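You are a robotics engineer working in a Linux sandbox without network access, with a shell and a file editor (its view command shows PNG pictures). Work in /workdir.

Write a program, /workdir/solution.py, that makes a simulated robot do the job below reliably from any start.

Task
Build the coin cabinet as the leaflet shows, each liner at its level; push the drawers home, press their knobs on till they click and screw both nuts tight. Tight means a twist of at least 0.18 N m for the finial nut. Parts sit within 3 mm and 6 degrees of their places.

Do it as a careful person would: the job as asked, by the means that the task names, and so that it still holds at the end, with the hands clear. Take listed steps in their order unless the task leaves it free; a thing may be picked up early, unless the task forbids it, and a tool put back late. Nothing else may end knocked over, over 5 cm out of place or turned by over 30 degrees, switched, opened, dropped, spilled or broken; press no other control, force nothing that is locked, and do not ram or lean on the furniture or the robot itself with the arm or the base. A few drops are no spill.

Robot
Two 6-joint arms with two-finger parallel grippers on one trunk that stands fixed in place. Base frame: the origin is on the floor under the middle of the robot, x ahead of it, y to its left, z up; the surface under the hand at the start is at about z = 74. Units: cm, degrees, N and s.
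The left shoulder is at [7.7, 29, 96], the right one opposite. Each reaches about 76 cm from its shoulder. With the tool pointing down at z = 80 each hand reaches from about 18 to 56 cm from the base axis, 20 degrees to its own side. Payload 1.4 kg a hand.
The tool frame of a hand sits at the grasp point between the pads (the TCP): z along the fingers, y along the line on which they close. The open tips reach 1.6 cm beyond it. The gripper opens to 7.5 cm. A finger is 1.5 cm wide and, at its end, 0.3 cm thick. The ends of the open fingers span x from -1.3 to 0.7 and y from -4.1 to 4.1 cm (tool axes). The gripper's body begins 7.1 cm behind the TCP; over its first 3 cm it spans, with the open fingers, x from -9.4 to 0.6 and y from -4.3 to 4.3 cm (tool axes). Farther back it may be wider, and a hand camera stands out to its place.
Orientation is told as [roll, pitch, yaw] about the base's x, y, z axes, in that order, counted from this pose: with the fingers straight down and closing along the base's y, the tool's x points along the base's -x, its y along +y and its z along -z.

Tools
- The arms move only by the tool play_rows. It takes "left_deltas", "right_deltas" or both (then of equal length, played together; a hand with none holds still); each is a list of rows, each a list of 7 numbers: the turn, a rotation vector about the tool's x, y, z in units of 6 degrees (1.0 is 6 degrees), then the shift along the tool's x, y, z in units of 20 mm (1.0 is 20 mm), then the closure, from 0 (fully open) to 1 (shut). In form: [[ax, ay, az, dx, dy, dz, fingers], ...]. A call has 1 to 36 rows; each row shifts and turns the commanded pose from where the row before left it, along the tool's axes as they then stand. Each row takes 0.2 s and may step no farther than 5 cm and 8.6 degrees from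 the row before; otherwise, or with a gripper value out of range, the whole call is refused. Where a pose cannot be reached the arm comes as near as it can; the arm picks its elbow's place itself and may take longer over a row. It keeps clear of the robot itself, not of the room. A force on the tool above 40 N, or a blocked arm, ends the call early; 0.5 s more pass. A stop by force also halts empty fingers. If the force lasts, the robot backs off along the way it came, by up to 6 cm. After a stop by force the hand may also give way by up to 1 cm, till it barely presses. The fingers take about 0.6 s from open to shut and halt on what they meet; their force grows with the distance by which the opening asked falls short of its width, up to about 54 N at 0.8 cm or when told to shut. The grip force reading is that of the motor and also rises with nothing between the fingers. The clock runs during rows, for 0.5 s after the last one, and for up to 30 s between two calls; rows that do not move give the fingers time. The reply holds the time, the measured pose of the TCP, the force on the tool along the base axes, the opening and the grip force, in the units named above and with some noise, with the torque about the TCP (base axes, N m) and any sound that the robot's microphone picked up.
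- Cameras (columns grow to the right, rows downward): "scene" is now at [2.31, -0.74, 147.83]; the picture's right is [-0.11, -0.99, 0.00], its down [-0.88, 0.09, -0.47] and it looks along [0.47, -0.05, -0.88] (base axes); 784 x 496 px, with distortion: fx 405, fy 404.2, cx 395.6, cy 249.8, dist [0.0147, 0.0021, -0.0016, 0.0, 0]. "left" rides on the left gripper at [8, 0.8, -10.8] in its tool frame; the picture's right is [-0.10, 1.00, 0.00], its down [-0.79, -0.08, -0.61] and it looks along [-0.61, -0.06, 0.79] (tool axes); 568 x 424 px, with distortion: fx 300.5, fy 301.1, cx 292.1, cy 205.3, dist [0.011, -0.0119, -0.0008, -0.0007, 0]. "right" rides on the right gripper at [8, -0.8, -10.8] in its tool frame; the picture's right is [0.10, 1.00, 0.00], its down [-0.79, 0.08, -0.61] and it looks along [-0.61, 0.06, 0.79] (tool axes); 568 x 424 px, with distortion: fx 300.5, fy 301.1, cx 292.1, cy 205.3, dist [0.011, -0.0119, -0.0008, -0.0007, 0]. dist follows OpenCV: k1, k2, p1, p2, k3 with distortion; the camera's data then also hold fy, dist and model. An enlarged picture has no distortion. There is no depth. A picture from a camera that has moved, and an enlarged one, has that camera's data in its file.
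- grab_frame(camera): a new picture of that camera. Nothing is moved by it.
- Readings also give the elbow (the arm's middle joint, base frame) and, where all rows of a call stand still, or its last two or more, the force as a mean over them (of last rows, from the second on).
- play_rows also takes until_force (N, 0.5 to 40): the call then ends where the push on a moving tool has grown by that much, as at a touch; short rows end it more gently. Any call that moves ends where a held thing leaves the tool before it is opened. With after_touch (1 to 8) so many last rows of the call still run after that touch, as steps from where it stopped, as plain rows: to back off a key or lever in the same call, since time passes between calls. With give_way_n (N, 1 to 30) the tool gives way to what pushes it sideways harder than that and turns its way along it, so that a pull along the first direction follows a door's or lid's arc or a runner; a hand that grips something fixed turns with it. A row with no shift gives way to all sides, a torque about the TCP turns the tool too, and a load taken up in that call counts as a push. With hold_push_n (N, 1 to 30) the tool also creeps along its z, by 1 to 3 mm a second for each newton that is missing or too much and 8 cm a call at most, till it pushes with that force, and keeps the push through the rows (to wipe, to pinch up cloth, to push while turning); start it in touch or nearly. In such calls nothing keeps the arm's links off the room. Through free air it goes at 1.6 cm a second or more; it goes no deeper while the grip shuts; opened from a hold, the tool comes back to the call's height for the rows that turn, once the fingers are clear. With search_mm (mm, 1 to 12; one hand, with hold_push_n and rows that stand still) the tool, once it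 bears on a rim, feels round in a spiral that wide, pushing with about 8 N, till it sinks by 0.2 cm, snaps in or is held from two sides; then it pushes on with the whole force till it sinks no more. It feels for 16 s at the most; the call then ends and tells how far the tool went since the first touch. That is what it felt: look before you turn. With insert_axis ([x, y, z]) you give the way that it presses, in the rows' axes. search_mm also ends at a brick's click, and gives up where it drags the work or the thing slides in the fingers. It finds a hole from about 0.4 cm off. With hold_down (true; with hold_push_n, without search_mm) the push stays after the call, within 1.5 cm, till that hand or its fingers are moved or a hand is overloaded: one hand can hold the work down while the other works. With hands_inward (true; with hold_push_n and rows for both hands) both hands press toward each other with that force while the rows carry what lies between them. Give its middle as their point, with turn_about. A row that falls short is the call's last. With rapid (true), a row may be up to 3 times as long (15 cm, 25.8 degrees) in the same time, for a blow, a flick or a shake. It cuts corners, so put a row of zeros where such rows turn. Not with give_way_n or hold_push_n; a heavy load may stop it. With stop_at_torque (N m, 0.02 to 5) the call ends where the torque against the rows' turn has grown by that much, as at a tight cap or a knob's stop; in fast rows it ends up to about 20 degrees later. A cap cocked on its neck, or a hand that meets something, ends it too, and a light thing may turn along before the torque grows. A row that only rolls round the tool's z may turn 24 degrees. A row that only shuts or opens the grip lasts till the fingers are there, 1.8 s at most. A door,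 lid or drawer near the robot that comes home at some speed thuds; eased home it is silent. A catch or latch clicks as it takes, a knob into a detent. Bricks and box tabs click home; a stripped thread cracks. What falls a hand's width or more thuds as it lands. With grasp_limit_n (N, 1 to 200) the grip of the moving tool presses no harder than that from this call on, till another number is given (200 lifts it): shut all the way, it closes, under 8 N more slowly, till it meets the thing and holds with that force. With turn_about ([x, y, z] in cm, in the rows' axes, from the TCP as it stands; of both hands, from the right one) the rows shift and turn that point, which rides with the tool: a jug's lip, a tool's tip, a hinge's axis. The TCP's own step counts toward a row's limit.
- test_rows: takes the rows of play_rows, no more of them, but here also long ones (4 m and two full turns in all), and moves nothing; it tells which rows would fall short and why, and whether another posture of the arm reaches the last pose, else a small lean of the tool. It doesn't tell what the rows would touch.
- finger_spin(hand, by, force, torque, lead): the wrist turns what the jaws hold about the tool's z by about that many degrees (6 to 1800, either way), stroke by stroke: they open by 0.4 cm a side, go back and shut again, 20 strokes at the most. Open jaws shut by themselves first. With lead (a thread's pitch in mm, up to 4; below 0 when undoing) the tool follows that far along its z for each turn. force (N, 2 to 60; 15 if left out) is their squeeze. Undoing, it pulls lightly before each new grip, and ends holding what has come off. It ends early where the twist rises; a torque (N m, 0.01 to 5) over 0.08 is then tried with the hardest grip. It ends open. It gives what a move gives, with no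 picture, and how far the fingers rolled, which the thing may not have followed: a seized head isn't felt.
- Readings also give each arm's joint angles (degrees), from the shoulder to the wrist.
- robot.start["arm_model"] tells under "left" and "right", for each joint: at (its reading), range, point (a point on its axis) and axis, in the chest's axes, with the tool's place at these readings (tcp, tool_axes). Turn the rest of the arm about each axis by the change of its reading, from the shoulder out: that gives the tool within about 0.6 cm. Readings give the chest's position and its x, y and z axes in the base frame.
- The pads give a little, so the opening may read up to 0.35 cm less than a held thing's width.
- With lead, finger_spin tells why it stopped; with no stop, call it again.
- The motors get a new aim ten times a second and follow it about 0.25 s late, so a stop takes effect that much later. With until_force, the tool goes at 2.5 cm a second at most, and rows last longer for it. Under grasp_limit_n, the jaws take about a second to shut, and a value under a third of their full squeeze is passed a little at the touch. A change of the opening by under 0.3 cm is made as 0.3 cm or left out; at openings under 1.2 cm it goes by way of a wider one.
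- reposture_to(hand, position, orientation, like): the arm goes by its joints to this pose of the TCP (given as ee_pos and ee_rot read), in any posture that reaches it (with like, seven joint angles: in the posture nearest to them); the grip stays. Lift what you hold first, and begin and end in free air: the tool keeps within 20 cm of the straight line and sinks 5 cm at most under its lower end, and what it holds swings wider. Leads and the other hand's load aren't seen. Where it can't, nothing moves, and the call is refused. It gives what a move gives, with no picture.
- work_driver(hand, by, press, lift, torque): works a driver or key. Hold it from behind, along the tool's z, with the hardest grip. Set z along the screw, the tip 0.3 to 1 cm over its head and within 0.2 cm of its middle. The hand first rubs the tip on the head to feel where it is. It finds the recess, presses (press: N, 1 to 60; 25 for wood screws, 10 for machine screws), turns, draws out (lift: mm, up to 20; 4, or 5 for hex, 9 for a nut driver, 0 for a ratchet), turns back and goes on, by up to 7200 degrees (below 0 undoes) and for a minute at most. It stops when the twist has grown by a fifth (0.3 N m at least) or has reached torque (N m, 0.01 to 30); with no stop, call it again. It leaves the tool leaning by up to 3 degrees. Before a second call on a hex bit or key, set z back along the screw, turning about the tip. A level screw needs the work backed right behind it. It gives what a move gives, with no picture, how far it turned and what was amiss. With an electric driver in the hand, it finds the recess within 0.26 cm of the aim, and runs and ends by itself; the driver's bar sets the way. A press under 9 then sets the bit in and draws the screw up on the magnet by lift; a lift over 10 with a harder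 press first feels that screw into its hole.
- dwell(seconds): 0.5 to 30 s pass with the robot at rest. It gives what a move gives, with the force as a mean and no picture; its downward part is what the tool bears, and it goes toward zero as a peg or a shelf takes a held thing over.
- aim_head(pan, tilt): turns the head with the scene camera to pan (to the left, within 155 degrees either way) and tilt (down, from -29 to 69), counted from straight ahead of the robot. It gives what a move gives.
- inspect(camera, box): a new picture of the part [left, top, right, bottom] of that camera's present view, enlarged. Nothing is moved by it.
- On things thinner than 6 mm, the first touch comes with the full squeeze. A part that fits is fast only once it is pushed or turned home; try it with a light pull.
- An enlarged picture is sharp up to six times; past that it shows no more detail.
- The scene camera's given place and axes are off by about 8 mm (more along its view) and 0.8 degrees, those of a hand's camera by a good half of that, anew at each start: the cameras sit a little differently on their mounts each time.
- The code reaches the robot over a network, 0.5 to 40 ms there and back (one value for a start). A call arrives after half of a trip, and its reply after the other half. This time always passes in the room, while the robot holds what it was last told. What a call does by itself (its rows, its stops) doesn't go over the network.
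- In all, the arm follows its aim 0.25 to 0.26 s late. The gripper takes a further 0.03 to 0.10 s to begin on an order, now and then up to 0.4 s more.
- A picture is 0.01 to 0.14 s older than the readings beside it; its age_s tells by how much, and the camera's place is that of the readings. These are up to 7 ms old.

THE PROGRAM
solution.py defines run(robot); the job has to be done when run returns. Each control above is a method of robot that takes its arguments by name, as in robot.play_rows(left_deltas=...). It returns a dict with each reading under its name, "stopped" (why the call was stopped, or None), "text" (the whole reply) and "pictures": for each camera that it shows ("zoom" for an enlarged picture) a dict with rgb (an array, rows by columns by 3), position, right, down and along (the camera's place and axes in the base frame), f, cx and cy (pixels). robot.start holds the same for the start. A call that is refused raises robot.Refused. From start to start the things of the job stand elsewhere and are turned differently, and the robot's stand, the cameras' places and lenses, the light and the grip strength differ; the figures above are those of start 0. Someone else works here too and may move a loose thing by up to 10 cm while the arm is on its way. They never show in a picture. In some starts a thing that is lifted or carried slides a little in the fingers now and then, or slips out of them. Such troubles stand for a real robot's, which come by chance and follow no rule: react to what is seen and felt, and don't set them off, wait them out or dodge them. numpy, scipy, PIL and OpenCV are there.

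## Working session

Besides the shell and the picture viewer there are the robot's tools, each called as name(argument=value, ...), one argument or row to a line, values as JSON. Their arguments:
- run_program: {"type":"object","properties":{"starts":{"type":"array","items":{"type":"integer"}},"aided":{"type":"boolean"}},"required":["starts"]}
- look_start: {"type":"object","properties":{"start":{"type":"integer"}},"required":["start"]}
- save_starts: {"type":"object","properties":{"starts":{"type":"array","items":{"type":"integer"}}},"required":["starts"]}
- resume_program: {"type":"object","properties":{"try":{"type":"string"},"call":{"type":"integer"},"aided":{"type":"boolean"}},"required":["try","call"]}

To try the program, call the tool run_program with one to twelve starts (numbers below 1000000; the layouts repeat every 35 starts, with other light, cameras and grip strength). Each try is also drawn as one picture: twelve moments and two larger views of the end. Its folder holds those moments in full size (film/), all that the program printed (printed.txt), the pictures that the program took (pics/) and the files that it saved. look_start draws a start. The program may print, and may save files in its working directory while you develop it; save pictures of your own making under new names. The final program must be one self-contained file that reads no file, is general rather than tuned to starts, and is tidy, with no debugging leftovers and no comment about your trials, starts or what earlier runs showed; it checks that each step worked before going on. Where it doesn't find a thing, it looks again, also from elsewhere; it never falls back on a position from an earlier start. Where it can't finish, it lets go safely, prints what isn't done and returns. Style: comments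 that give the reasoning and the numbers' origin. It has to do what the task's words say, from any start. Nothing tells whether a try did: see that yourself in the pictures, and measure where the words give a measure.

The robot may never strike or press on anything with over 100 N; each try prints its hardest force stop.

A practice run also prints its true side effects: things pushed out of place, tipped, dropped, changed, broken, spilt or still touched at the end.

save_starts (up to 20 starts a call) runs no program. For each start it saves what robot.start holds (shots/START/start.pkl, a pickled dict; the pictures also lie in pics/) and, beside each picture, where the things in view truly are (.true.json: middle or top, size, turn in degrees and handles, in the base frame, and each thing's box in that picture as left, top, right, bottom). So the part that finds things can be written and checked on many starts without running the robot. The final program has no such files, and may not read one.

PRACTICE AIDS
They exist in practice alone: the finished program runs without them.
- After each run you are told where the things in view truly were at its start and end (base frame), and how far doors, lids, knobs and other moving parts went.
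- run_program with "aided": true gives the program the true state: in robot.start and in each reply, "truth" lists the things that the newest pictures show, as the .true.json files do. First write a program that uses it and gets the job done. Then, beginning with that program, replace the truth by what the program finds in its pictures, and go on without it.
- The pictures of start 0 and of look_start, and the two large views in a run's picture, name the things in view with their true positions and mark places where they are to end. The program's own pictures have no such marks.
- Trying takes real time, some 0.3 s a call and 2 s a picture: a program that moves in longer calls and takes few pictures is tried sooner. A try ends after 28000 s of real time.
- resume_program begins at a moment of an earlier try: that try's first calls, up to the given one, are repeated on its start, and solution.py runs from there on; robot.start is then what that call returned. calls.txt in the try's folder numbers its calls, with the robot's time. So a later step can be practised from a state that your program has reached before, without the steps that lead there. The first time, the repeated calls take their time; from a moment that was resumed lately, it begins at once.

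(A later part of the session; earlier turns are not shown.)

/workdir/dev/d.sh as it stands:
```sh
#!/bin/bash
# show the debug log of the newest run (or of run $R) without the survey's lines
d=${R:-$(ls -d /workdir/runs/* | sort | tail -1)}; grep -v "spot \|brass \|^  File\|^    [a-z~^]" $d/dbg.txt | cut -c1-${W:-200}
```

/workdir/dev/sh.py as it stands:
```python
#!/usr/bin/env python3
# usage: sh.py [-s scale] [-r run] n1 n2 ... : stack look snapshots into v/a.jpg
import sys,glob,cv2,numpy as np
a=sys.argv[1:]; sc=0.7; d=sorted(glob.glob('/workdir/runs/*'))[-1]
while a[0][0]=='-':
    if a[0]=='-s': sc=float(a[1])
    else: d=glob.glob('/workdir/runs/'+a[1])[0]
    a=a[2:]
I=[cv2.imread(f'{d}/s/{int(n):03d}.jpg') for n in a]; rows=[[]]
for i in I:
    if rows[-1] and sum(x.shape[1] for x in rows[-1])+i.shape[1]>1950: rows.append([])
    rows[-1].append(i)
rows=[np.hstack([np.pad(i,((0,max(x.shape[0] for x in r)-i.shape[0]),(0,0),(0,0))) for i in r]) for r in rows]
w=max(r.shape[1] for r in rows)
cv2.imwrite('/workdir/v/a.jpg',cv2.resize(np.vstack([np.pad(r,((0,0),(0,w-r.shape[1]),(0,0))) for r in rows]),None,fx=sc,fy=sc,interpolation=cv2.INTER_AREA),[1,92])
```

```bash
cd /workdir; W=170 dev/d.sh | grep -v "^travel" | sed -n '/CHECKPOINT left side/,$p' | tail -n +101 | head -40; dev/sh.py -s 0.7 10
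```

```text
   step 0.17 -> 0.39 astray 0.26 [ 0.14 -0.2   0.   -0.49 -0.31 -0.14] lag [ 0.2  0.8 -0.  -1.  -0.5  1. ] F [-9.6 -0.8  9.9]
   step 0.17 -> 0.37 astray 0.26 [ 0.15 -0.19  0.   -0.59 -0.51 -0.21] lag [-0.   0.9  0.  -1.1 -0.2  1. ] F [-10.5  -1.8  11.2]
   wiggle 0.60: 0.07 [-0.47 -0.55  0.   -0.99  0.57  0.27] lag [-0.1  0.5 -0.5  0.3  0.6  0.4] F [-1.4  0.6  3.6]
   step 0.17 -> 0.05 astray 0.75 [-0.44 -0.57  0.   -1.04  0.47  0.28] lag [-0.1  0.8 -0.5  0.1  0.7  0.5] F [-4.5 -0.9  7.9]
   step 0.17 -> -0.00 astray 0.75 [-0.39 -0.59  0.   -1.19  0.37  0.42] lag [-0.   0.9 -0.4  0.1  0.7  0.8] F [-10.8  -1.8  13.6]
 look #16 c204 True right [ 0.1  -0.05  0.03  0.46 -0.25 -0.22] left [ 0.    0.08 -0.03 -0.01  0.14  0.05] 
      plinth [-0.3  -0.35  0.01 -0.07  0.02 -0.29] 0.94/112 0.79/55 0.92/48 
      right side [0.36 0.59 0.   0.72 0.12 0.43] 0.97/155 0.98/580 0.78/177 | 78 83 98 88 87 0 0
 placed right side [ 0.   -0.03  0.14 -0.41  0.39  0.94]
=== CHECKPOINT back call 204 real 155 t 217.6
TAKE back left score -2.7 tcp [ 0.   -1.97 10.82] z [ 0.   -0.87 -0.5 ] x [ 0.    0.5  -0.87] skew True to [47.65 -1.65 75.69] 0
 look #17 c209 True left [ 0.05 -0.09 -0.02 -0.   -0.11 -0.12] 
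      back [ 0.07 -0.22 -0.04 -0.01 -0.64  0.12] 0.97/98 0.91/193 | 75 84 92 94 77 78 83
 at grip, miss [-0.05  0.03 -0.03 -0.02  0.11  0.44] opening 2.30
 closed 0.98 [-0.24 -0.04  0.03  0.19  0.3  -0.09]
      REPLY play_rows stopped in row 6 (left hand): the held thing left the tool; the commanded pose is now the measured one {'stopped in row 6 (left hand)': 'the held th
Traceback (most recent call last):
<run_path>.Trouble: the left arm stopped in row 6 (left hand): the held thing left the tool; the commanded pose is now the measured one
```

View /workdir/v/a.jpg

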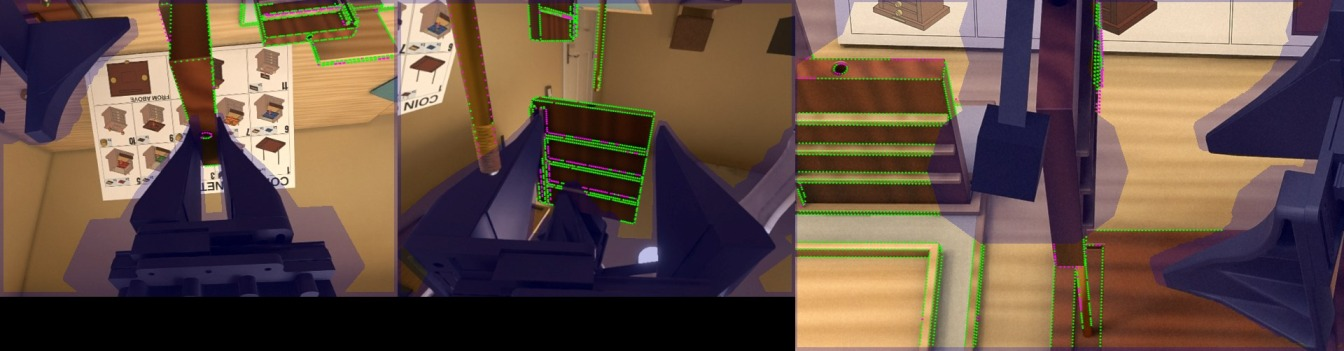

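```bash
cd /workdir && wc -l src/*.py dev/*.py dev/*.sh && cat src/0_head.py src/a_math.py src/b_parts.py
```

```text
    12 src/0_head.py
    99 src/a_math.py
   216 src/b_parts.py
   290 src/c_vision.py
    64 src/d_kin.py
   184 src/e_find.py
   170 src/f_plan.py
   180 src/g_arm.py
   300 src/h_bench.py
   177 src/i_grips.py
   344 src/j_hands.py
    71 src/k_job.py
    16 src/y_run.py
    17 dev/ck.py
    13 dev/e0.py
    26 dev/e1.py
    34 dev/e2.py
    24 dev/e3.py
    30 dev/e4.py
    33 dev/e5.py
    42 dev/ex.py
    46 dev/f1.py
     6 dev/g1.py
    31 dev/g2.py
    53 dev/g3.py
    40 dev/geo.py
    36 dev/k1.py
    20 dev/k2.py
    12 dev/k3.py
    10 dev/l1.py
    31 dev/l2.py
    37 dev/lib.py
     2 dev/p1.py
    28 dev/p2.py
    68 dev/prelude.py
    21 dev/s1.py
    15 dev/sh.py
    15 dev/t1.py
    39 dev/t2.py
    10 dev/world.py
    21 dev/x1.py
     3 dev/d.sh
     5 dev/mk.sh
  2891 total
"""Builds the coin cabinet with two soft arms, guided by the head's and the hands' cameras."""
import itertools
import math
import pickle, sys, time  #DBG

import cv2
import numpy as np
from scipy.linalg import block_diag
from scipy.optimize import linear_sum_assignment
from scipy.sparse.csgraph import dijkstra
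from scipy.spatial.distance import cdist
from scipy.spatial.transform import Rotation
# ---------------------------------------------------------------------------
# Poses are 4 x 4 matrices in cm; angles that people read are in degrees.
# ---------------------------------------------------------------------------
EX, EY, EZ = np.eye(3)


def unit(v):
    v = np.asarray(v, float)
    return v / np.linalg.norm(v, axis=-1, keepdims=True)


def turn(vector):
    """Rotation matrix of a rotation vector in radians."""
    return cv2.Rodrigues(np.asarray(vector, float))[0]


def rot(axis, degrees):
    return turn(np.asarray(axis, float) * math.radians(degrees))


def shortest_turn(a, b):
    """The rotation that takes the unit vector a to b."""
    axis = np.cross(a, b)
    return turn(unit(axis + 1e-12) * math.atan2(np.linalg.norm(axis), a @ b))


def rotvec(R):
    return Rotation.from_matrix(R[:3, :3]).as_rotvec()


def pose(p=(0, 0, 0), R=None):
    T = np.eye(4)
    T[:3, 3] = p
    if R is not None:
        T[:3, :3] = R
    return T


def flat_pose(x, y, z, yaw):
    return pose((x, y, z), rot(EZ, yaw))


def inv(T):
    return pose(-T[:3, :3].T @ T[:3, 3], T[:3, :3].T)


def at(T, points):
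    return np.asarray(points, float) @ T[:3, :3].T + T[:3, 3]


def shifted(T, v):
    """One pose or many, moved by v in the parent's axes."""
    T = np.array(T)
    T[..., :3, 3] += v
    return T


def nudged(T, twist):
    """T shifted by twist[:3] and turned about its own origin by twist[3:], in its parent's axes."""
    return pose(T[:3, 3] + twist[:3], turn(twist[3:]) @ T[:3, :3])


def gap(A, B):
    """The twist for which nudged(B, twist) is A."""
    return np.r_[A[:3, 3] - B[:3, 3], rotvec(A[:3, :3] @ B[:3, :3].T)]


def apart(A, B):
    """Distance (cm) and angle (degrees) between two poses."""
    d = gap(A, B)
    return np.linalg.norm(d[:3]), math.degrees(np.linalg.norm(d[3:]))


def yaw_of(T):
    return math.degrees(math.atan2(T[1, 0], T[0, 0]))


def wrap(angle, period=360.0):
    return (angle + period / 2) % period - period / 2


def spread(shift, angle):
    """Covariance of a twist from its standard deviations in cm and degrees."""
    return np.diag(np.r_[np.broadcast_to(shift, 3), np.radians(np.broadcast_to(angle, 3))] ** 2)


def box_distance(points, lo, hi):
    """Signed distance of points (n, 3) from boxes (m, 3), as (n, m)."""
    d = np.maximum(lo - points[:, None], points[:, None] - hi)
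    return np.linalg.norm(np.maximum(d, 0), axis=2) + np.minimum(d.max(2), 0)


def corners(lo, hi):
    return np.array(list(itertools.product(*zip(lo, hi))))


def spaced(a, b, step):
    """Evenly spaced values from a to b, both included, at most step apart."""
    return np.linspace(a, b, math.ceil(np.linalg.norm(np.subtract(b, a)) / step) + 1)
# ---------------------------------------------------------------------------
# Shapes
# ---------------------------------------------------------------------------
EDGE_NOISE = 0.4    # pixels
SHAPE_ERROR = 0.025  # cm
PIXEL_CENTRE = -0.5


class Shape:
    """Boxes that hide and collide, and edges that a camera can see."""
    step = 0.2   # cm between the samples along an edge

    def __init__(self):
        self.lo, self.hi = np.zeros((0, 3)), np.zeros((0, 3))
        self.points, self.along = np.zeros((0, 3)), np.zeros((0, 3))
        self.rods = []

    def solid(self, xs, ys, zs):
        span = np.sort([xs, ys, zs], axis=1)
        self.lo, self.hi = np.vstack([self.lo, span[:, 0]]), np.vstack([self.hi, span[:, 1]])
        self.bounds = self.lo.min(0), self.hi.max(0)
        self.corners = corners(*self.bounds)

    def edge(self, a, b):
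        a, b = np.array(a, float), np.array(b, float)
        length = np.linalg.norm(b - a)
        n = int(round(length, 1) / self.step + 0.5) - 1
        if n > 0:
            self.points = np.vstack([self.points, np.linspace(a, b, n + 2)[1:-1]])
            self.along = np.vstack([self.along, np.tile((b - a) / length, (n, 1))])

    def frame(self, xs, ys, zs):
        """The edges of a box or, where one span is a single number, of a rectangle."""
        spans = [np.atleast_1d(s) for s in (xs, ys, zs)]
        for k in range(3):
            if len(spans[k]) == 2:
                for corner in itertools.product(*[s[:1] if i == k else s for i, s in enumerate(spans)]):
                    self.edge(corner, [spans[k][1] if i == k else c for i, c in enumerate(corner)])

    def block(self, xs, ys, zs):
        self.solid(xs, ys, zs)
        self.frame(xs, ys, zs)

    def ring(self, centre, radius, axis=2):
        u, v = np.eye(3)[(axis + 1) % 3], np.eye(3)[(axis + 2) % 3]
        a = np.linspace(0, 2 * np.pi, max(16, int(2 * np.pi * radius / self.step)), endpoint=False)[:, None]
        self.points = np.vstack([self.points, centre + radius * (np.cos(a) * u + np.sin(a) * v)])
        self.along = np.vstack([self.along, np.cos(a) * v - np.sin(a) * u])

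    def rod(self, a, b, radius):
        """A round bar; its two contours depend on where it is seen from."""
        a, b = np.array(a, float), np.array(b, float)
        n = max(3, int(round(np.linalg.norm(b - a), 1) / self.step))
        self.rods.append((np.linspace(a, b, n), unit(b - a), radius))

    def outline(self, eye):
        points, along = [self.points], [self.along]
        for line, axis, radius in self.rods:
            side = unit(np.cross(axis, eye - line[0]))
            points += [line + radius * side, line - radius * side]
            along += [np.tile(axis, (2 * len(line), 1))]
        return np.vstack(points), np.vstack(along)


class Turned(Shape):
    """A round part, from its profile of (z, radius) points; only its contour is trusted, as brass glints."""
    step = 0.06

    def __init__(self, profile, boxes):
        super().__init__()
        self.profile = np.array(profile, float)
        for radius, zs in boxes:
            self.solid(both(radius), both(radius), zs)

    def outline(self, eye):
        z, r = self.profile.T
        dz, dr = np.diff(z), np.diff(r)
        # A band of the profile faces the eye within this angle of the eye's bearing.
        limit = (r[:-1] * dz + dr * (eye[2] - z[:-1])) / np.maximum(math.hypot(*eye[:2]) * dz, 1e-9)
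        half = np.arccos(np.clip(limit, -1, 1))
        corners = np.array([(k, half[i]) for i in range(len(dz)) for k in (i, i + 1)])
        path = np.c_[z[corners[:, 0].astype(int)], r[corners[:, 0].astype(int)], corners[:, 1]]
        samples = []
        for a, b in zip(path, path[1:]):
            if a[2] == b[2] and a[2] in (0, np.pi):
                continue
            n = max(1, round(math.hypot(*(b - a)[:2], a[1] * (b[2] - a[2])) / self.step))
            samples += [(a + (b - a) * (i + 0.5) / n, b - a) for i in range(n) if np.abs(b - a).max() > 1e-6]
        (height, radius, angle), (up, out, around) = np.array(samples).transpose(1, 2, 0)
        points, along = [], []
        for hand in (-1, 1):
            bearing = math.atan2(eye[1], eye[0]) + hand * angle
            radial = np.c_[np.cos(bearing), np.sin(bearing), 0 * bearing]
            points.append(radius[:, None] * radial + height[:, None] * EZ)
            along.append(out[:, None] * radial + (hand * around * radius)[:, None] * np.cross(EZ, radial) + up[:, None] * EZ)
        points, along = np.vstack(points), unit(np.vstack(along) + 1e-9)
        ray = points[:, None] + np.linspace(0.1, 3, 20)[:, None] * unit(eye - points)[:, None]
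        inside = np.hypot(ray[..., 0], ray[..., 1]) < np.interp(ray[..., 2], z, r, 0, 0) - 0.02
        shown = ~inside.any(1)
        return points[shown], along[shown]


def both(x):
    return -x, x


# The kit, measured in the cameras' pictures. Each part's frame lies under its middle, with x
# toward the cabinet's back and y to the left as it is built in; the plinth's frame is the cabinet's.
TABLE_Z, TRAY_HEIGHT, TOP_REST = 74.0, 0.8, 1.6
PLINTH_HEIGHT, ROD_Y, ROD_TIP = 1.68, 6.5, 15.9
SIDE_FOOT, SIDE_HEIGHT, RAIL_TOPS = 1.2, 12.0, (3.33, 6.14, 8.95)
TOP_FOOT, TOP_THICKNESS = SIDE_FOOT + SIDE_HEIGHT, 1.17
DRAWER_FRONT, DRAWER_LEVELS = -5.46, (PLINTH_HEIGHT,) + tuple(SIDE_FOOT + z for z in RAIL_TOPS)
KNOB_HOLE, PIN_LENGTH = 1.32, 0.7
WELL_RADII = {'green': 0.95, 'red': 1.01, 'blue': 1.12, 'orange': 1.28}


def plinth_shape():
    s = Shape()
    s.block(both(6.6), both(8.5), (0, PLINTH_HEIGHT))
    s.frame(-6.68, both(2.22), (0.27, 1.45))
    for k in both(1):
        s.frame(both(5.59), (k * 5.76, k * 7.3), PLINTH_HEIGHT)
        s.rod((0, k * ROD_Y, PLINTH_HEIGHT + 0.3), (0, k * ROD_Y, ROD_TIP - 0.4), 0.24)
        s.solid(both(0.16), (k * ROD_Y - 0.16, k * ROD_Y + 0.16), (PLINTH_HEIGHT, ROD_TIP))
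    return s


def side_shape(inward):
    s = Shape()
    s.block(both(5.5), both(0.66), (0, SIDE_HEIGHT))
    s.ring((0, 0, SIDE_HEIGHT), 0.35)
    proud = (inward * 0.66, inward * 1.22)
    for z in RAIL_TOPS:
        s.block((-5.42, 4.12), proud, (z - 0.3, z))
    for strip in ((4.12, 4.5), (5.12, 5.49)):
        s.block(strip, proud, (0.53, SIDE_HEIGHT - 0.53))
    return s


def back_shape():
    s = Shape()
    s.block(both(0.25), both(5.75), (0, 11.5))
    return s


def drawer_shape():
    """Its frame lies under the middle of the front face."""
    s = Shape()
    s.block((0, 0.79), both(5.74), (0, 2.3))
    s.ring((0, 0, KNOB_HOLE), 0.34, 0)
    s.frame((0.79, 9.57), both(5.73), (0, 1.2))
    s.frame((0.79, 9.09), both(5.22), (0.36, 1.2))
    s.solid((0.79, 9.57), both(5.73), (0, 0.36))
    s.solid((9.09, 9.57), both(5.73), (0, 1.2))
    for k in both(1):
        s.solid((0.79, 9.57), (k * 5.22, k * 5.73), (0, 1.2))
    return s


def liner_shape(well):
    s = Shape()
    s.block(both(4.05), both(5.1), (0, 0.55))
    s.block(both(0.21), both(1.35), (0.55, 1.8))
    for x, y in itertools.product(both(2.2), (-3.3, 0, 3.3)):
        s.ring((x, y, 0.55), well)
    return s


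def top_shape():
    s = Shape()
    s.block(both(6.1), both(8.0), (0, TOP_THICKNESS))
    s.block((-2.76, 1.1), both(2.96), (TOP_THICKNESS, 2.4))
    s.frame((4.48, 5.08), both(4.54), TOP_THICKNESS)
    for y in both(ROD_Y):
        s.ring((0, y, TOP_THICKNESS), 0.35)
    return s


def board_shape():
    s = Shape()
    s.block(both(0.3), both(4.5), (0, 4.0))
    s.frame(-0.31, both(3.65), (1.69, 3.6))
    return s


def tray_shape(half_width, holders):
    s = Shape()
    s.block(both(17.24), both(half_width), (0, TRAY_HEIGHT))
    s.frame(both(16.77), both(half_width - 0.47), TRAY_HEIGHT)
    for xs, ys, height in holders:
        s.block(xs, ys, (TRAY_HEIGHT, TRAY_HEIGHT + height))
    return s


def slab(xs, ys, zs):
    s = Shape()
    s.solid(xs, ys, zs)
    return s


KNOB_HOLDERS = [(-14.0 + 5.2 * i, -13.22) for i in range(4)]
SHAPES = {
    'plinth': plinth_shape(), 'left side': side_shape(-1), 'right side': side_shape(1), 'back': back_shape(),
    'drawer': drawer_shape(), 'top': top_shape(), 'board': board_shape(),
    **{colour: liner_shape(well) for colour, well in WELL_RADII.items()},
    # A knob's frame lies where its pin leaves it, with z away from the pin.
    'knob': Turned([(-0.7, 0), (-0.7, 0.29), (-0.63, 0.35), (0, 0.35), (0, 0.7), (0.4, 0.9), (1.5, 0.9), (1.8, 0.6), (1.8, 0)],
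                   [(0.3, (-0.7, 0)), (0.8, (0, 1.8))]),
    'nut': Turned([(0, 0), (0, 1.3), (1.6, 1.3), (1.6, 1.24), (1.95, 1.02), (2.25, 0.58), (2.42, 0)],
                  [(1.15, (0, 1.8)), (0.7, (1.8, 2.4))]),
    'left tray': tray_shape(15.5, [((8.55, 11.45), (2.85, 15.15), 0.3), ((8.55, 11.45), (-15.15, -2.85), 0.3),
                                   ((14.38, 16.02), both(6.49), 2.3)]),
    'right tray': tray_shape(15.97, [((14.3, 16.2), (-14.73, -4.35), 1.1)]
                             + [((x - 1.02, x + 1.02), (y - 1.02, y + 1.02), 0.68) for x, y in KNOB_HOLDERS]),
}
```

```bash
cd /workdir && cat src/g_arm.py src/h_bench.py
```

```text
# ---------------------------------------------------------------------------
# Driving an arm
# ---------------------------------------------------------------------------
TIPS = ((0, 0, FINGERTIP), (0, 0, -2), (-2, 0, 0))      # points that span the pads


class Trouble(Exception):
    """Something did not go as planned; the step may be tried again."""


def finger_outline():
    """The edges of the open fingers that the hand's own camera sees against the room."""
    s = Shape()
    s.step = 0.1
    inner = [(-3.933, 0, -3), (-2.987, 0, -1.5), (-2.06, 0, 0), (-0.652, 0, 1.6), (0.519, 0, 1.6)]
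    outer = [(0.519 + 0.046 * (FINGERTIP - z), y, z) for z, y in
             ((1.6, 0.203), (0.3, 0.412), (-1, 0.557), (-2.3, 0.981), (-3.6, 1.481), (-4.9, 1.949))]
    for hand, chain in itertools.product(both(1), (inner, outer)):
        points = (np.array(chain) + (0, 3.805, 0)) * (1, hand, 1)
            s.edge(a, b)
    return s


def read_pose(reply, name):
    R = Rotation.from_euler('xyz', reply[name + '_ee_rot'], degrees=True).as_matrix()
    return pose(reply[name + '_ee_pos'], R @ np.diag([-1.0, 1, -1]))


class Arm(Limb):
    # N m for each degree by which a joint is held off its aim, from pressing on the table.
    STIFFNESS = np.array([5.0, 6.0, 5.0, 0.5, 0.32, 0.19])

    def __init__(self, robot, name, side):
        super().__init__(side)
        self.robot, self.name, self.closure = robot, name, 0.0
        self.held = self.grip = None
        self.tool = Body(name + ' hand')
        self.q = self.aim = posture(read_pose(robot.start, name), self.base)[0]
        self.read(robot.start)
        # The camera's true place on the hand shows in where it sees the fingers.
        picture = robot.start['pictures'][name]
        self.camera = Body(name + ' camera', None, inv(read_pose(robot.start, name)) @ camera_pose(picture),
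                           spread(0.5, 0.5), self.tool)
        dark = np.clip(picture['rgb'].max(2, keepdims=True), 55, 120).repeat(3, 2)
        fit([View({**picture, 'rgb': dark}, self.camera)], [Body('fingers', finger_outline(), parent=self.tool)],
            [self.camera], [])

    def read(self, reply):
        q = posture(read_pose(reply, self.name), self.base)[0]
        kept = np.r_[np.ones(12), np.full(6, math.exp(-np.abs(q - self.q) @ JOINT_REACH / 40))]
        self.errors = self.errors * kept
        self.doubt = self.doubt * np.outer(kept, kept) + np.diag((1 - kept ** 2) * np.r_[np.zeros(12), self.DRIFT ** 2])
        self.q, self.opening = q, reply[self.name + '_opening']
        self.force = np.array(reply.get(self.name + '_mean force', reply[self.name + '_wrist_force']))
        self.torque = np.array(reply[self.name + '_torque'])
        self.tool.T = self.forward(q)[1]

    def expect(self):
        """Make ready for a fit: how unsure the hand's pose is. Returns its slopes by the errors."""
        T = self.tool.T = self.forward(self.q)[1]
        J = np.array([gap(self.forward(self.q, self.errors + 1e-4 * e)[1], T) for e in np.eye(18)]).T / 1e-4
        self.doubt[12:, 12:] += np.diag((0.25 * self.DRIFT) ** 2)
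        self.tool.cov = J @ self.doubt @ J.T
        return J

    def learn(self, J):
        """Carry the pose that a fit found for the hand over into the errors (a Kalman step)."""
        gain = self.doubt @ J.T @ np.linalg.inv(self.tool.cov)
        self.errors = self.errors + gain @ gap(self.tool.T, self.forward(self.q)[1])
        self.doubt = self.doubt - gain @ (self.tool.cov - self.tool.found_cov) @ gain.T
        self.tool.T = self.forward(self.q)[1]

    def view(self, points=None):
        """A picture from the hand's camera, enlarged round the points if there are any."""
        if points is None:
            view = self.wide = View(self.robot.grab_frame(camera=self.name)['pictures'][self.name], self.camera)
        else:
            view = enlarged(self.robot, self.name, self.wide, points)
        solids = [corners((-9.4, -4.5, -8.5), (1.1, 4.5, -6.5))]
        for hand, pair in itertools.product(both(1), zip(FINGER, FINGER[1:])):
            solids.append([(x, hand * (self.opening / 2 + y), z) for z, lo, hi, t in pair for x in (lo, hi) for y in (0, t)])
        for solid in solids:
            view.cover(at(self.tool.T, solid))
        view.usable = cv2.erode(view.usable, np.ones((5, 5)))
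        view.cover_balls(*self.other.balls())
        return view

    def rows(self, aims):
        T = skeleton(np.vstack([self.aim, aims]), self.base)[1]
        steps = [inv(A) @ B for A, B in zip(T, T[1:])]
        self.aim = np.array(aims[-1])
        return [[float(v) for v in (*np.degrees(rotvec(D)) / 6, *D[:3, 3] / 2, self.closure)] for D in steps]

    def heed(self, reply):
        """Take in the readings after a move; a move that was stopped is trouble."""
        self.read(reply)
        self.other.read(reply)
        if reply['stopped']:
            self.aim = self.q
            raise Trouble(f'the {self.name} arm {reply["stopped"]}')
        return reply

    def play(self, aims, **options):
        for i in range(0, len(aims), 36):
            self.heed(self.robot.play_rows(**{self.name + '_deltas': self.rows(aims[i:i + 36])}, **options))

    def paced(self, way, speed, start=None):
        """Aims, one a row, that run from the present aim through the postures at speed (cm/s)."""
        way = np.vstack([self.aim if start is None else start, way])
        fine = np.vstack([way[:1]] + [np.linspace(a, b, 2 + int(np.abs(b - a).max()))[1:] for a, b in zip(way, way[1:])])
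        T = skeleton(fine, self.base)[1]
        shift = np.linalg.norm(np.diff(T[:, :3, 3], axis=0), axis=1)
        angle = np.degrees(Rotation.from_matrix(T[1:, :3, :3] @ np.swapaxes(T[:-1, :3, :3], 1, 2)).magnitude())
        # A row lasts 0.2 s and may turn by 8.6 degrees. The first and last rows are shorter.
        clock = np.r_[0, np.cumsum(np.maximum(shift / (0.2 * speed), angle / min(8, speed)) + 1e-9)]
        for n in itertools.count(1):
            share = np.minimum(1, np.minimum(np.arange(1, n + 1), np.arange(n, 0, -1)) / 2.5)
            if share.sum() >= clock[-1]:
                times = np.cumsum(share) * clock[-1] / share.sum()
                return np.array([np.interp(times, clock, joint) for joint in fine.T]).T

    def follow(self, way, speed=18):
        """Run through the postures in free air, slowing down at each so as not to cut its corner."""
        # At rest in free air a joint stays within its friction of the aim; if not, the aim is misjudged.
        if np.any(np.abs(self.aim - self.q) > (0.7, 0.9, 0.9, 1.5, 1.5, 1.5)):
            self.aim = self.q
        self.play(np.vstack([self.paced([b], speed, a) for a, b in zip([self.aim, *way], way)]))

    def relax(self):
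        """Take the aim back to where the arm is, so that it presses on nothing."""
        self.play(self.paced([self.q], 6))

    def reach(self, poses):
        q, slack = self.backward(np.array(poses))
        if np.min(slack) < -1:
            raise Trouble(f'the {self.name} arm cannot reach there')
        return q

    def slide(self, T, speed=6):
        """Go straight to the pose, keeping the lag by which the arm now trails its aim."""
        self.play(self.paced(self.reach(line(self.tool.T, T)) + self.aim - self.q, speed))

    def miss(self, T, points):
        """How far the worst of the points (in the tool's frame) lies from where T would put it."""
        return np.linalg.norm(at(T, points) - at(self.tool.T, points), axis=1).max()

    def settle(self, T, points=TIPS, within=0.07, tries=6):
        """Creep onto the pose. The joints stick and slip by a millimetre, so this takes a few goes."""
        if self.miss(T, points) > 0.5:
            self.slide(T)
        for _ in range(tries):
            if self.miss(T, points) < within:
                break
            self.play(self.paced([self.aim + 0.7 * (self.reach(T) - self.q)], 6))

    def lead(self, force, point):
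        """By how much the aim has to lead for the hand to exert the force (N) at a point."""
        T, local = self.tool.T, at(inv(self.tool.T), point)
        moves = (at_many(self.forward(self.q + 1e-3 * np.eye(6))[1], local) - at(T, local)) / math.radians(1e-3)
        return moves @ force / 100 / self.STIFFNESS

    def open_to(self, opening, **options):
        self.closure = float(np.clip(1 - opening / FULL_OPENING, 0, 1))
        self.play([self.aim], **options)


def at_many(T, point):
    return T[:, :3, :3] @ point + T[:, :3, 3]


def enlarged(robot, name, view, points):
    """A new picture of that part of the view in which the points lie."""
    pixels = np.clip(view.project(np.asarray(points))[0], 0, view.size)
    middle, span = (pixels.max(0) + pixels.min(0)) / 2, np.ptp(pixels, axis=0)
    # Enlarging stays sharp up to six times.
    half = view.size * np.clip((span / view.size).max() + 0.02, 1 / 6, 1) / 2
    middle = np.clip(middle, half, view.size - half)
    box = [int(c) for c in (*(middle - half), *(middle + half))]
    return View(robot.inspect(camera=name, box=box)['pictures']['zoom'], view.camera)
# ---------------------------------------------------------------------------
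# The bench: what lies where, kept up to date by looking
# ---------------------------------------------------------------------------
class Part(Body):
    def __init__(self, kind, name=None):
        super().__init__(name or kind, SHAPES[kind])
        self.kind, self.found = kind, False

    @property
    def middle(self):
        return at(self.world, self.shape.corners.mean(0))


def lying(x, y, z, yaw):
    """The pose of a knob that lies on the level z, its pin pointing along yaw."""
    return flat_pose(x, y, z + 0.9, yaw) @ pose((0.55, 0, 0), rot(EY, -90))


def resting(shift, angle):
    """The doubt in the pose of a thing that stands flat on something."""
    return spread((shift, shift, 0.04), (0.3, 0.3, angle))


# The trays have places for these kinds: the tray, then x, y, z and turn on it.
SIDE_HOLDERS = ('left tray', [(10.0, y, TRAY_HEIGHT, yaw) for y in both(9) for yaw in both(90)])
HOLDERS = {'left side': SIDE_HOLDERS, 'right side': SIDE_HOLDERS, 'back': ('left tray', [(15.2, 0, TRAY_HEIGHT, 0)]),
           'drawer': ('left tray', [(x, y, TRAY_HEIGHT, 0) for x in (-15.5, -3.1) for y in (7.5, -7.5)]),
           'top': ('right tray', [(10.8, 7.2, TOP_REST, 0)]), 'board': ('right tray', [(15.25, -9.54, TRAY_HEIGHT, 0)])}
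KNOWN = resting(0.1, 0.4)
SEEN = 0.7      # the share of its visible outline that a part must show to count as being there


class Bench:
    def __init__(self, robot):
        self.robot = robot
        self.arms = self.left, self.right = Arm(robot, 'left', 1), Arm(robot, 'right', -1)
        self.left.other, self.right.other = self.right, self.left
        self.head, self.wide, self.order, self.holders = Body('head camera'), None, None, []
        self.trays = {kind: Part(kind) for kind in ('left tray', 'right tray')}
        self.plinth, self.back, self.top, self.board = (Part(kind) for kind in ('plinth', 'back', 'top', 'board'))
        self.sides = [Part('left side'), Part('right side')]
        self.liners = {colour: Part(colour, colour + ' liner') for colour in WELL_RADII}
        self.drawers, self.knobs, self.nuts = ([Part(kind, f'{kind} {i + 1}') for i in range(n)]
                                               for kind, n in (('drawer', 4), ('knob', 4), ('nut', 2)))
        self.parts = [*self.liners.values(), self.top, self.plinth, *self.sides, self.back, *self.drawers,
                      self.board, *self.nuts, *self.knobs]
        # The table, the plate that carries the arms, and the head's mast.
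        self.fixtures = {'table': Body('table', slab((0, 120), both(100), (TABLE_Z - 10, TABLE_Z))),
                         'plate': Body('plate', slab((-25, 15.6), both(42), (84, 90.2))),
                         'mast': Body('mast', slab((-10, 7), both(9), (60, 155)))}

    def things(self, *but):
        """All that stands on the table and whose place is known."""
        return [p for p in [*self.trays.values(), *self.parts] if p.found and not any(b in but for b in p.lineage())]

    def obstacles(self, *but):
        return self.things(*but) + list(self.fixtures.values())

    def level_at(self, point):
        """The height of what a thing lies on at this point: a tray or the table."""
        for tray in self.trays.values():
            if tray.found and np.all(np.abs(at(inv(tray.T), point)[:2]) < tray.shape.hi[0, :2]):
                return TABLE_Z + TRAY_HEIGHT
        return TABLE_Z

    def head_view(self, points=None):
        if points is None:
            picture = self.robot.grab_frame(camera='scene')['pictures']['scene']
            if self.wide is None:
                self.head.T = camera_pose(picture)
            view = self.wide = View(picture, self.head)
        else:
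            view = enlarged(self.robot, 'scene', self.wide, points)
        for arm in self.arms:
            view.cover_balls(*arm.balls())
        view.cover(corners((0, -42, 90), (15.9, 42, 90.4)))
        return view

    def overview(self):
        """The whole table, and the part within the arms' reach in twelve enlarged pieces."""
        wide = self.head_view()
        pixels = np.clip(wide.project(corners((17, -56, 75), (72, 58, 88)))[0], 0, wide.size)
        columns, rows = (np.linspace(lo, hi, n + 1) for lo, hi, n in zip(pixels.min(0), pixels.max(0), (4, 3)))
        return Overview([wide] + [self.head_view(wide.on_level(corners(lo, hi), TABLE_Z)) for lo, hi in (
            ((columns[i], rows[j]), (columns[i + 1], rows[j + 1])) for i in range(4) for j in range(3))])

    def spot(self, part, starts, overview, doubt=(0.4, 4), enough=SEEN):
        """Fit the part from each of the poses and keep the best fit, if it is good enough."""
        others, best = self.things(part), None
        for T in starts:
            part.T, part.cov = T, resting(*doubt)
            outline = at(T, part.shape.corners)
            if len({self.level_at(corner) for corner in outline}) > 1:
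                # It may lean on a tray's edge.
                part.cov = spread((doubt[0], doubt[0], 0.35), (2, 2, doubt[1]))
            views = sorted(overview.views[1:] or overview.views, key=lambda v: -v.shows(v.project(outline)[0]).sum())
            views = overview.views[:1] if part in self.trays.values() else views[:2]
            share, count = support(fit(views, [part], [part], others + [part]), [part])
            crowded = any(np.linalg.norm(p.middle - part.middle) < 1.4 + 3 * (p.kind == part.kind == 'drawer') for p in others)
            log('   spot', part.name, part.T[:3, 3], round(yaw_of(part.T)), round(share, 2), count, crowded)  #DBG
            if share > enough and count >= 12 and not crowded and overview.coloured(part):
                # Each sample that finds no edge outweighs three that do.
                merit = count * (1 - 3 * (1 - share) / share)
                if best is None or merit > best[0]:
                    best = (merit, part.T)
                    part.share = share  #DBG
        part.found = best is not None
        if part.found:
            part.T, part.cov = best[1], part.cov * 0.1 + KNOWN
        return part.found

    def search(self, part, overview, near=None):
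        """Look for a flat or upright part: first in its holder, then anywhere."""
        if part.kind in HOLDERS and self.trays[HOLDERS[part.kind][0]].found:
            tray, places = HOLDERS[part.kind]
            starts = [self.trays[tray].T @ flat_pose(*place) for place in places]
            # The drawers are alike and are numbered as they lie; the sides' holders are compared.
            groups = [[T] for T in starts] if part.kind == 'drawer' else [starts]
            if any(self.spot(part, group, overview, (0.15, 1.5)) for group in groups):
                return True
            near = near or (starts[0][:3, 3], 25)
        yaws = np.arange(0, 360 if part.kind in ('top', 'drawer') else 180, 5)
        for count in (4, 12):
            starts = []
            for T in overview.guesses(part.kind, TABLE_Z + 0.4, yaws, count, near):
                # The guess lies right in the picture; slide it along its ray onto what it stands on.
                face = at(T, FACES[part.kind][0] * EZ)
                rise = self.level_at(at(T, part.shape.corners.mean(0))) - T[2, 3]
                starts.append(shifted(T, (face - overview.eye) * rise / (face - overview.eye)[2]))
            if part.kind in ('left side', 'right side', 'board'):
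                starts += [T @ flat_pose(0, 0, 0, 180) for T in starts]
            if self.spot(part, starts, overview):
                return True
        return False

    def search_brass(self, overview):
        """Explain the patches of brass by the nuts and knobs that are still missing."""
        level = TABLE_Z + 1.6
        mask = overview.brass(level, [p for p in self.things() if p not in self.trays.values()])
        holders = [self.trays['right tray'].T @ pose((x, y, TRAY_HEIGHT + 0.68)) for x, y in KNOB_HOLDERS]
        while missing := [p for p in self.nuts + self.knobs if not p.found]:
            _, most, _, (j, i) = cv2.minMaxLoc(cv2.GaussianBlur(mask, (0, 0), 7))
            if most < 0.45:
                return
            ray = np.r_[MAP_CORNER + np.array([i, j]) * MAP_STEP, level] - overview.eye
            foot = self.level_at(overview.eye + ray)
            x, y, _ = overview.eye + ray * (foot + 1.0 - overview.eye[2]) / ray[2]
            options = [('nut', flat_pose(x, y, foot, 0))] + [('knob', lying(x, y, foot, yaw)) for yaw in range(0, 360, 15)]
            options += [('knob', T) for T in holders if math.hypot(T[0, 3] - x, T[1, 3] - y) < 0.8]
            ranked = []
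            for kind, T in options:
                probe = Body(kind, SHAPES[kind], T)
                # Where a holder explains the patch about as well, the knob stands in it.
                ranked.append((overview.explain(mask, level, probe) + 0.04 * (kind == 'knob' and T[2, 2] > 0.9), probe))
            ranked.sort(key=lambda entry: -entry[0])
            best, probe = ranked[0]
            log('  brass', round(x, 1), round(y, 1), [(p.name, '%.2f' % a, p.T[:3, 2].round(1)) for a, p in ranked[:3]])  #DBG
            part = next((p for p in missing if p.kind == probe.name), None)
            starts = [p.T for agreement, p in ranked[:5] if p.name == probe.name and agreement > best - 0.04]
            if part and best > 0.55 and self.spot(part, starts, overview, (0.05, 4), 0.4):
                patch = overview.silhouette(part, level, np.zeros(2), MAP_SIZE)
                mask[cv2.dilate(patch, np.ones((5, 5))) > 0] = 0
            else:
                cv2.circle(mask, (j, i), 10, 0, -1)

    def calibrate(self, views, seen):
        """The parts' known sizes and levels tell the true height and tilt of the head's camera."""
        self.head.cov = spread((0.01, 0.01, 1.2), (0.8, 0.8, 0.01))
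        for part in seen:
            part.cov = part.cov + spread((1.5, 1.5, 0), (0, 0, 1))
        fit(views, seen, [self.head] + seen, seen, [])
        self.head.cov = spread(0.15, 0.1)
        for part in seen:
            part.cov = KNOWN
        log('calibrated', gap(self.head.T, self.head_given) * (1, 1, 1, 57, 57, 57))  #DBG

    def find_trays(self, overview):
        """The trays, which have to be known first. The liners and the top show where the right one is."""
        kit = [*self.liners.values(), self.top]
        for part in kit:
            foot = TABLE_Z + (TOP_REST if part is self.top else TRAY_HEIGHT)
            part.T = overview.guesses(part.kind, foot, np.arange(0, 360 if part is self.top else 180, 5), 1)[0]
            part.cov = spread((0.3, 0.3, 0.3), (0.5, 0.5, 2))
        for views in (overview.views[:1], overview.views[1:]):
            self.calibrate(views, kit)
        overview = Overview(overview.views)
        near = (np.mean([p.middle for p in kit], 0), 15)
        for tray in reversed(self.trays.values()):
            self.spot(tray, overview.guesses(tray.kind, TABLE_Z, np.arange(-4, 5), 6, near), overview, (0.4, 1), 0.35)
            # The left tray stands level with the right one.
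            near = (at(tray.T, (0, 56.5, 0)), 3)
        for tray in self.trays.values():
            self.holders.append(Body('holders', Shape(), tray.T.copy()))
            for lo, hi in zip(tray.shape.lo[1:], tray.shape.hi[1:]):
                self.holders[-1].shape.solid(*zip(lo, hi))
        # The wall is 35 cm to the right of the right tray's middle.
        self.fixtures['wall'] = Body('wall', slab(both(70), (-60, -34.5), (0, 100)), self.trays['right tray'].T.copy())
        return overview

    def read_leaflet(self, overview):
        quad = sheet_corners(overview.views[0], overview.table)
        if quad is None:
            return
        right, left = overview.views[0].on_level(quad[2:], TABLE_Z)
        across = unit(left - right)
        T = pose((left + right) / 2, np.c_[np.cross(across, EZ), across, EZ] @ rot(EY, SHEET_LEAN))
        self.fixtures['leaflet'] = Body('leaflet', slab((-0.8, 8), both(SHEET[0] / 2 + 1), (0, SHEET[1] + 1)), T)
        points = overview.eye + 80 * overview.views[0].rays(quad)
        view = self.head_view(points)
        self.order = liner_order(view, view.project(points)[0])

    def faces_front(self, part, plate, view):
        """Whether brass shows at this point of the part's front; None if that face is out of sight."""
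        point, eye = at(part.world, [plate]), view.camera.world[:3, 3]
        pixel = view.project(point)[0]
        if unit(eye - point[0]) @ part.world[:3, 0] > -0.12 or hidden(point, eye, self.things(part))[0] or not view.shows(pixel)[0]:
            return None
        spots = view.project(at(part.world, plate + np.linspace(-1.8, 1.8, 19)[:, None] * EY))[0]
        # Mahogany is much redder than it is green; brass is not.
        return np.median(log_colour(view.sample(view.rgb, spots))[..., 0]) < 0.52

    def orient_plinth(self):
        """Turn the plinth's frame so that its brass plate is in front. Returns whether that could be seen."""
        view = self.head_view(at(self.plinth.T, corners((-7, -9, 0), (7, 9, 2))))
        for _ in range(2):
            brass = self.faces_front(self.plinth, np.array([-6.68, 0, 0.86]), view)
            if not brass:
                self.plinth.T = self.plinth.T @ flat_pose(0, 0, 0, 180)
            if brass is not None:
                return True
        return False

    def survey(self, overview):
        """Check that the loose parts are where they were last seen, and search for those that are not."""
        first = not all(tray.found for tray in self.trays.values())
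        if first:
            self.head_given = self.head.T.copy()  #DBG
            overview = self.find_trays(overview)
        if self.order is None:
            self.read_leaflet(overview)
        for part in self.parts:
            if part.found and part.parent is None:
                self.spot(part, [part.T], overview, (0.2, 2), 0.5)
        for part in self.parts:
            if not part.found and part.kind in FACES:
                self.search(part, overview)
        if first:
            self.calibrate(overview.views[1:], self.things())
            overview = Overview(overview.views)
        self.search_brass(overview)

    def look(self, arms, focus, head=None, close=None):
        """Measure the bodies in focus, a dict of their doubts, and the hands' poses with them.

        head and close are points round which the head's and the hands' cameras add an enlarged picture.
        Returns whether all the bodies were seen about where they were expected.
        """
        self.views = []
        for arm in arms:
            self.views += [arm.view()] + ([] if close is None else [arm.view(close)])
        if head is not None:
            self.views.append(self.head_view(head))
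        return self.measure(arms, focus)

    def measure(self, arms, focus, enough=0.5):
        """Lay the shapes over the last pictures one by one, then make one scene of what was matched."""
        dump(self, arms, self.views, focus)  #DBG
        things, middle = self.things(), at(arms[0].tool.T, (-3, 0, 3))
        # The things around steady the hands' poses. What is built into something else moves with it.
        around = [p for p in things if p not in focus and not isinstance(p.shape, Turned)
                  and all(arm in arms or arm.tool not in p.lineage() for arm in self.arms)
                  and any(v.shows(v.project(at(p.world, p.shape.corners))[0]).any() for v in self.views)]
        around.sort(key=lambda p: box_distance(at(inv(p.world), [middle]), *(b[None] for b in p.shape.bounds))[0, 0])
        seen, tools = list(focus) + around[:7], [arm.tool for arm in arms]
        free = list(dict.fromkeys([*tools, *focus, *(p.lineage()[-1] for p in seen), self.head]))
        slopes = [arm.expect() for arm in arms]
        doubts = {body: body.cov for body in focus}
        for body, doubt in focus.items():
            body.cov = doubt
        start, traces = [b.T for b in free], []
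        standing = [p for p in seen if p.lineage()[-1] not in tools]
        for view in self.views:
            eye = view.camera.lineage()[-1]
            searches = [(standing, [eye])] + [([p for p in seen if b in p.lineage()], [
                b] + [t for t in tools if t is not eye and t in b.lineage()]) for b in focus]
            for t in fit([view], seen, free, things, searches):
                t.commit()
                traces.append(t)
        refine(traces, free, start, (40, 15, 6, 3, 2, 2))
        good = all(share > enough and count >= 12 for share, count in [support(traces, g) for g in [seen, *([b] for b in focus)]])
        log(' look', snap(self.views, seen, things), good, *[f'{a.name} {gap(a.tool.T, T) * (1, 1, 1, 57, 57, 57)}' for a, T in zip(arms, start)], *[f'\n      {b.name} {gap(b.T, start[free.index(b)]) * (1, 1, 1, 57, 57, 57)} ' + ' '.join('%.2f/%d' % support([t for t in traces if t.view is v], [b]) for v in self.views) for b in focus], '|', *['%d' % (100 * support(traces, [p])[0]) for p in around[:7]])  #DBG
        for body, doubt in doubts.items():
            body.cov = KNOWN if good else doubt
        if good:
            for arm, J in zip(arms, slopes):
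                arm.learn(J)
        else:
            for body, T in zip(free, start):
                body.T = T
        return good
```

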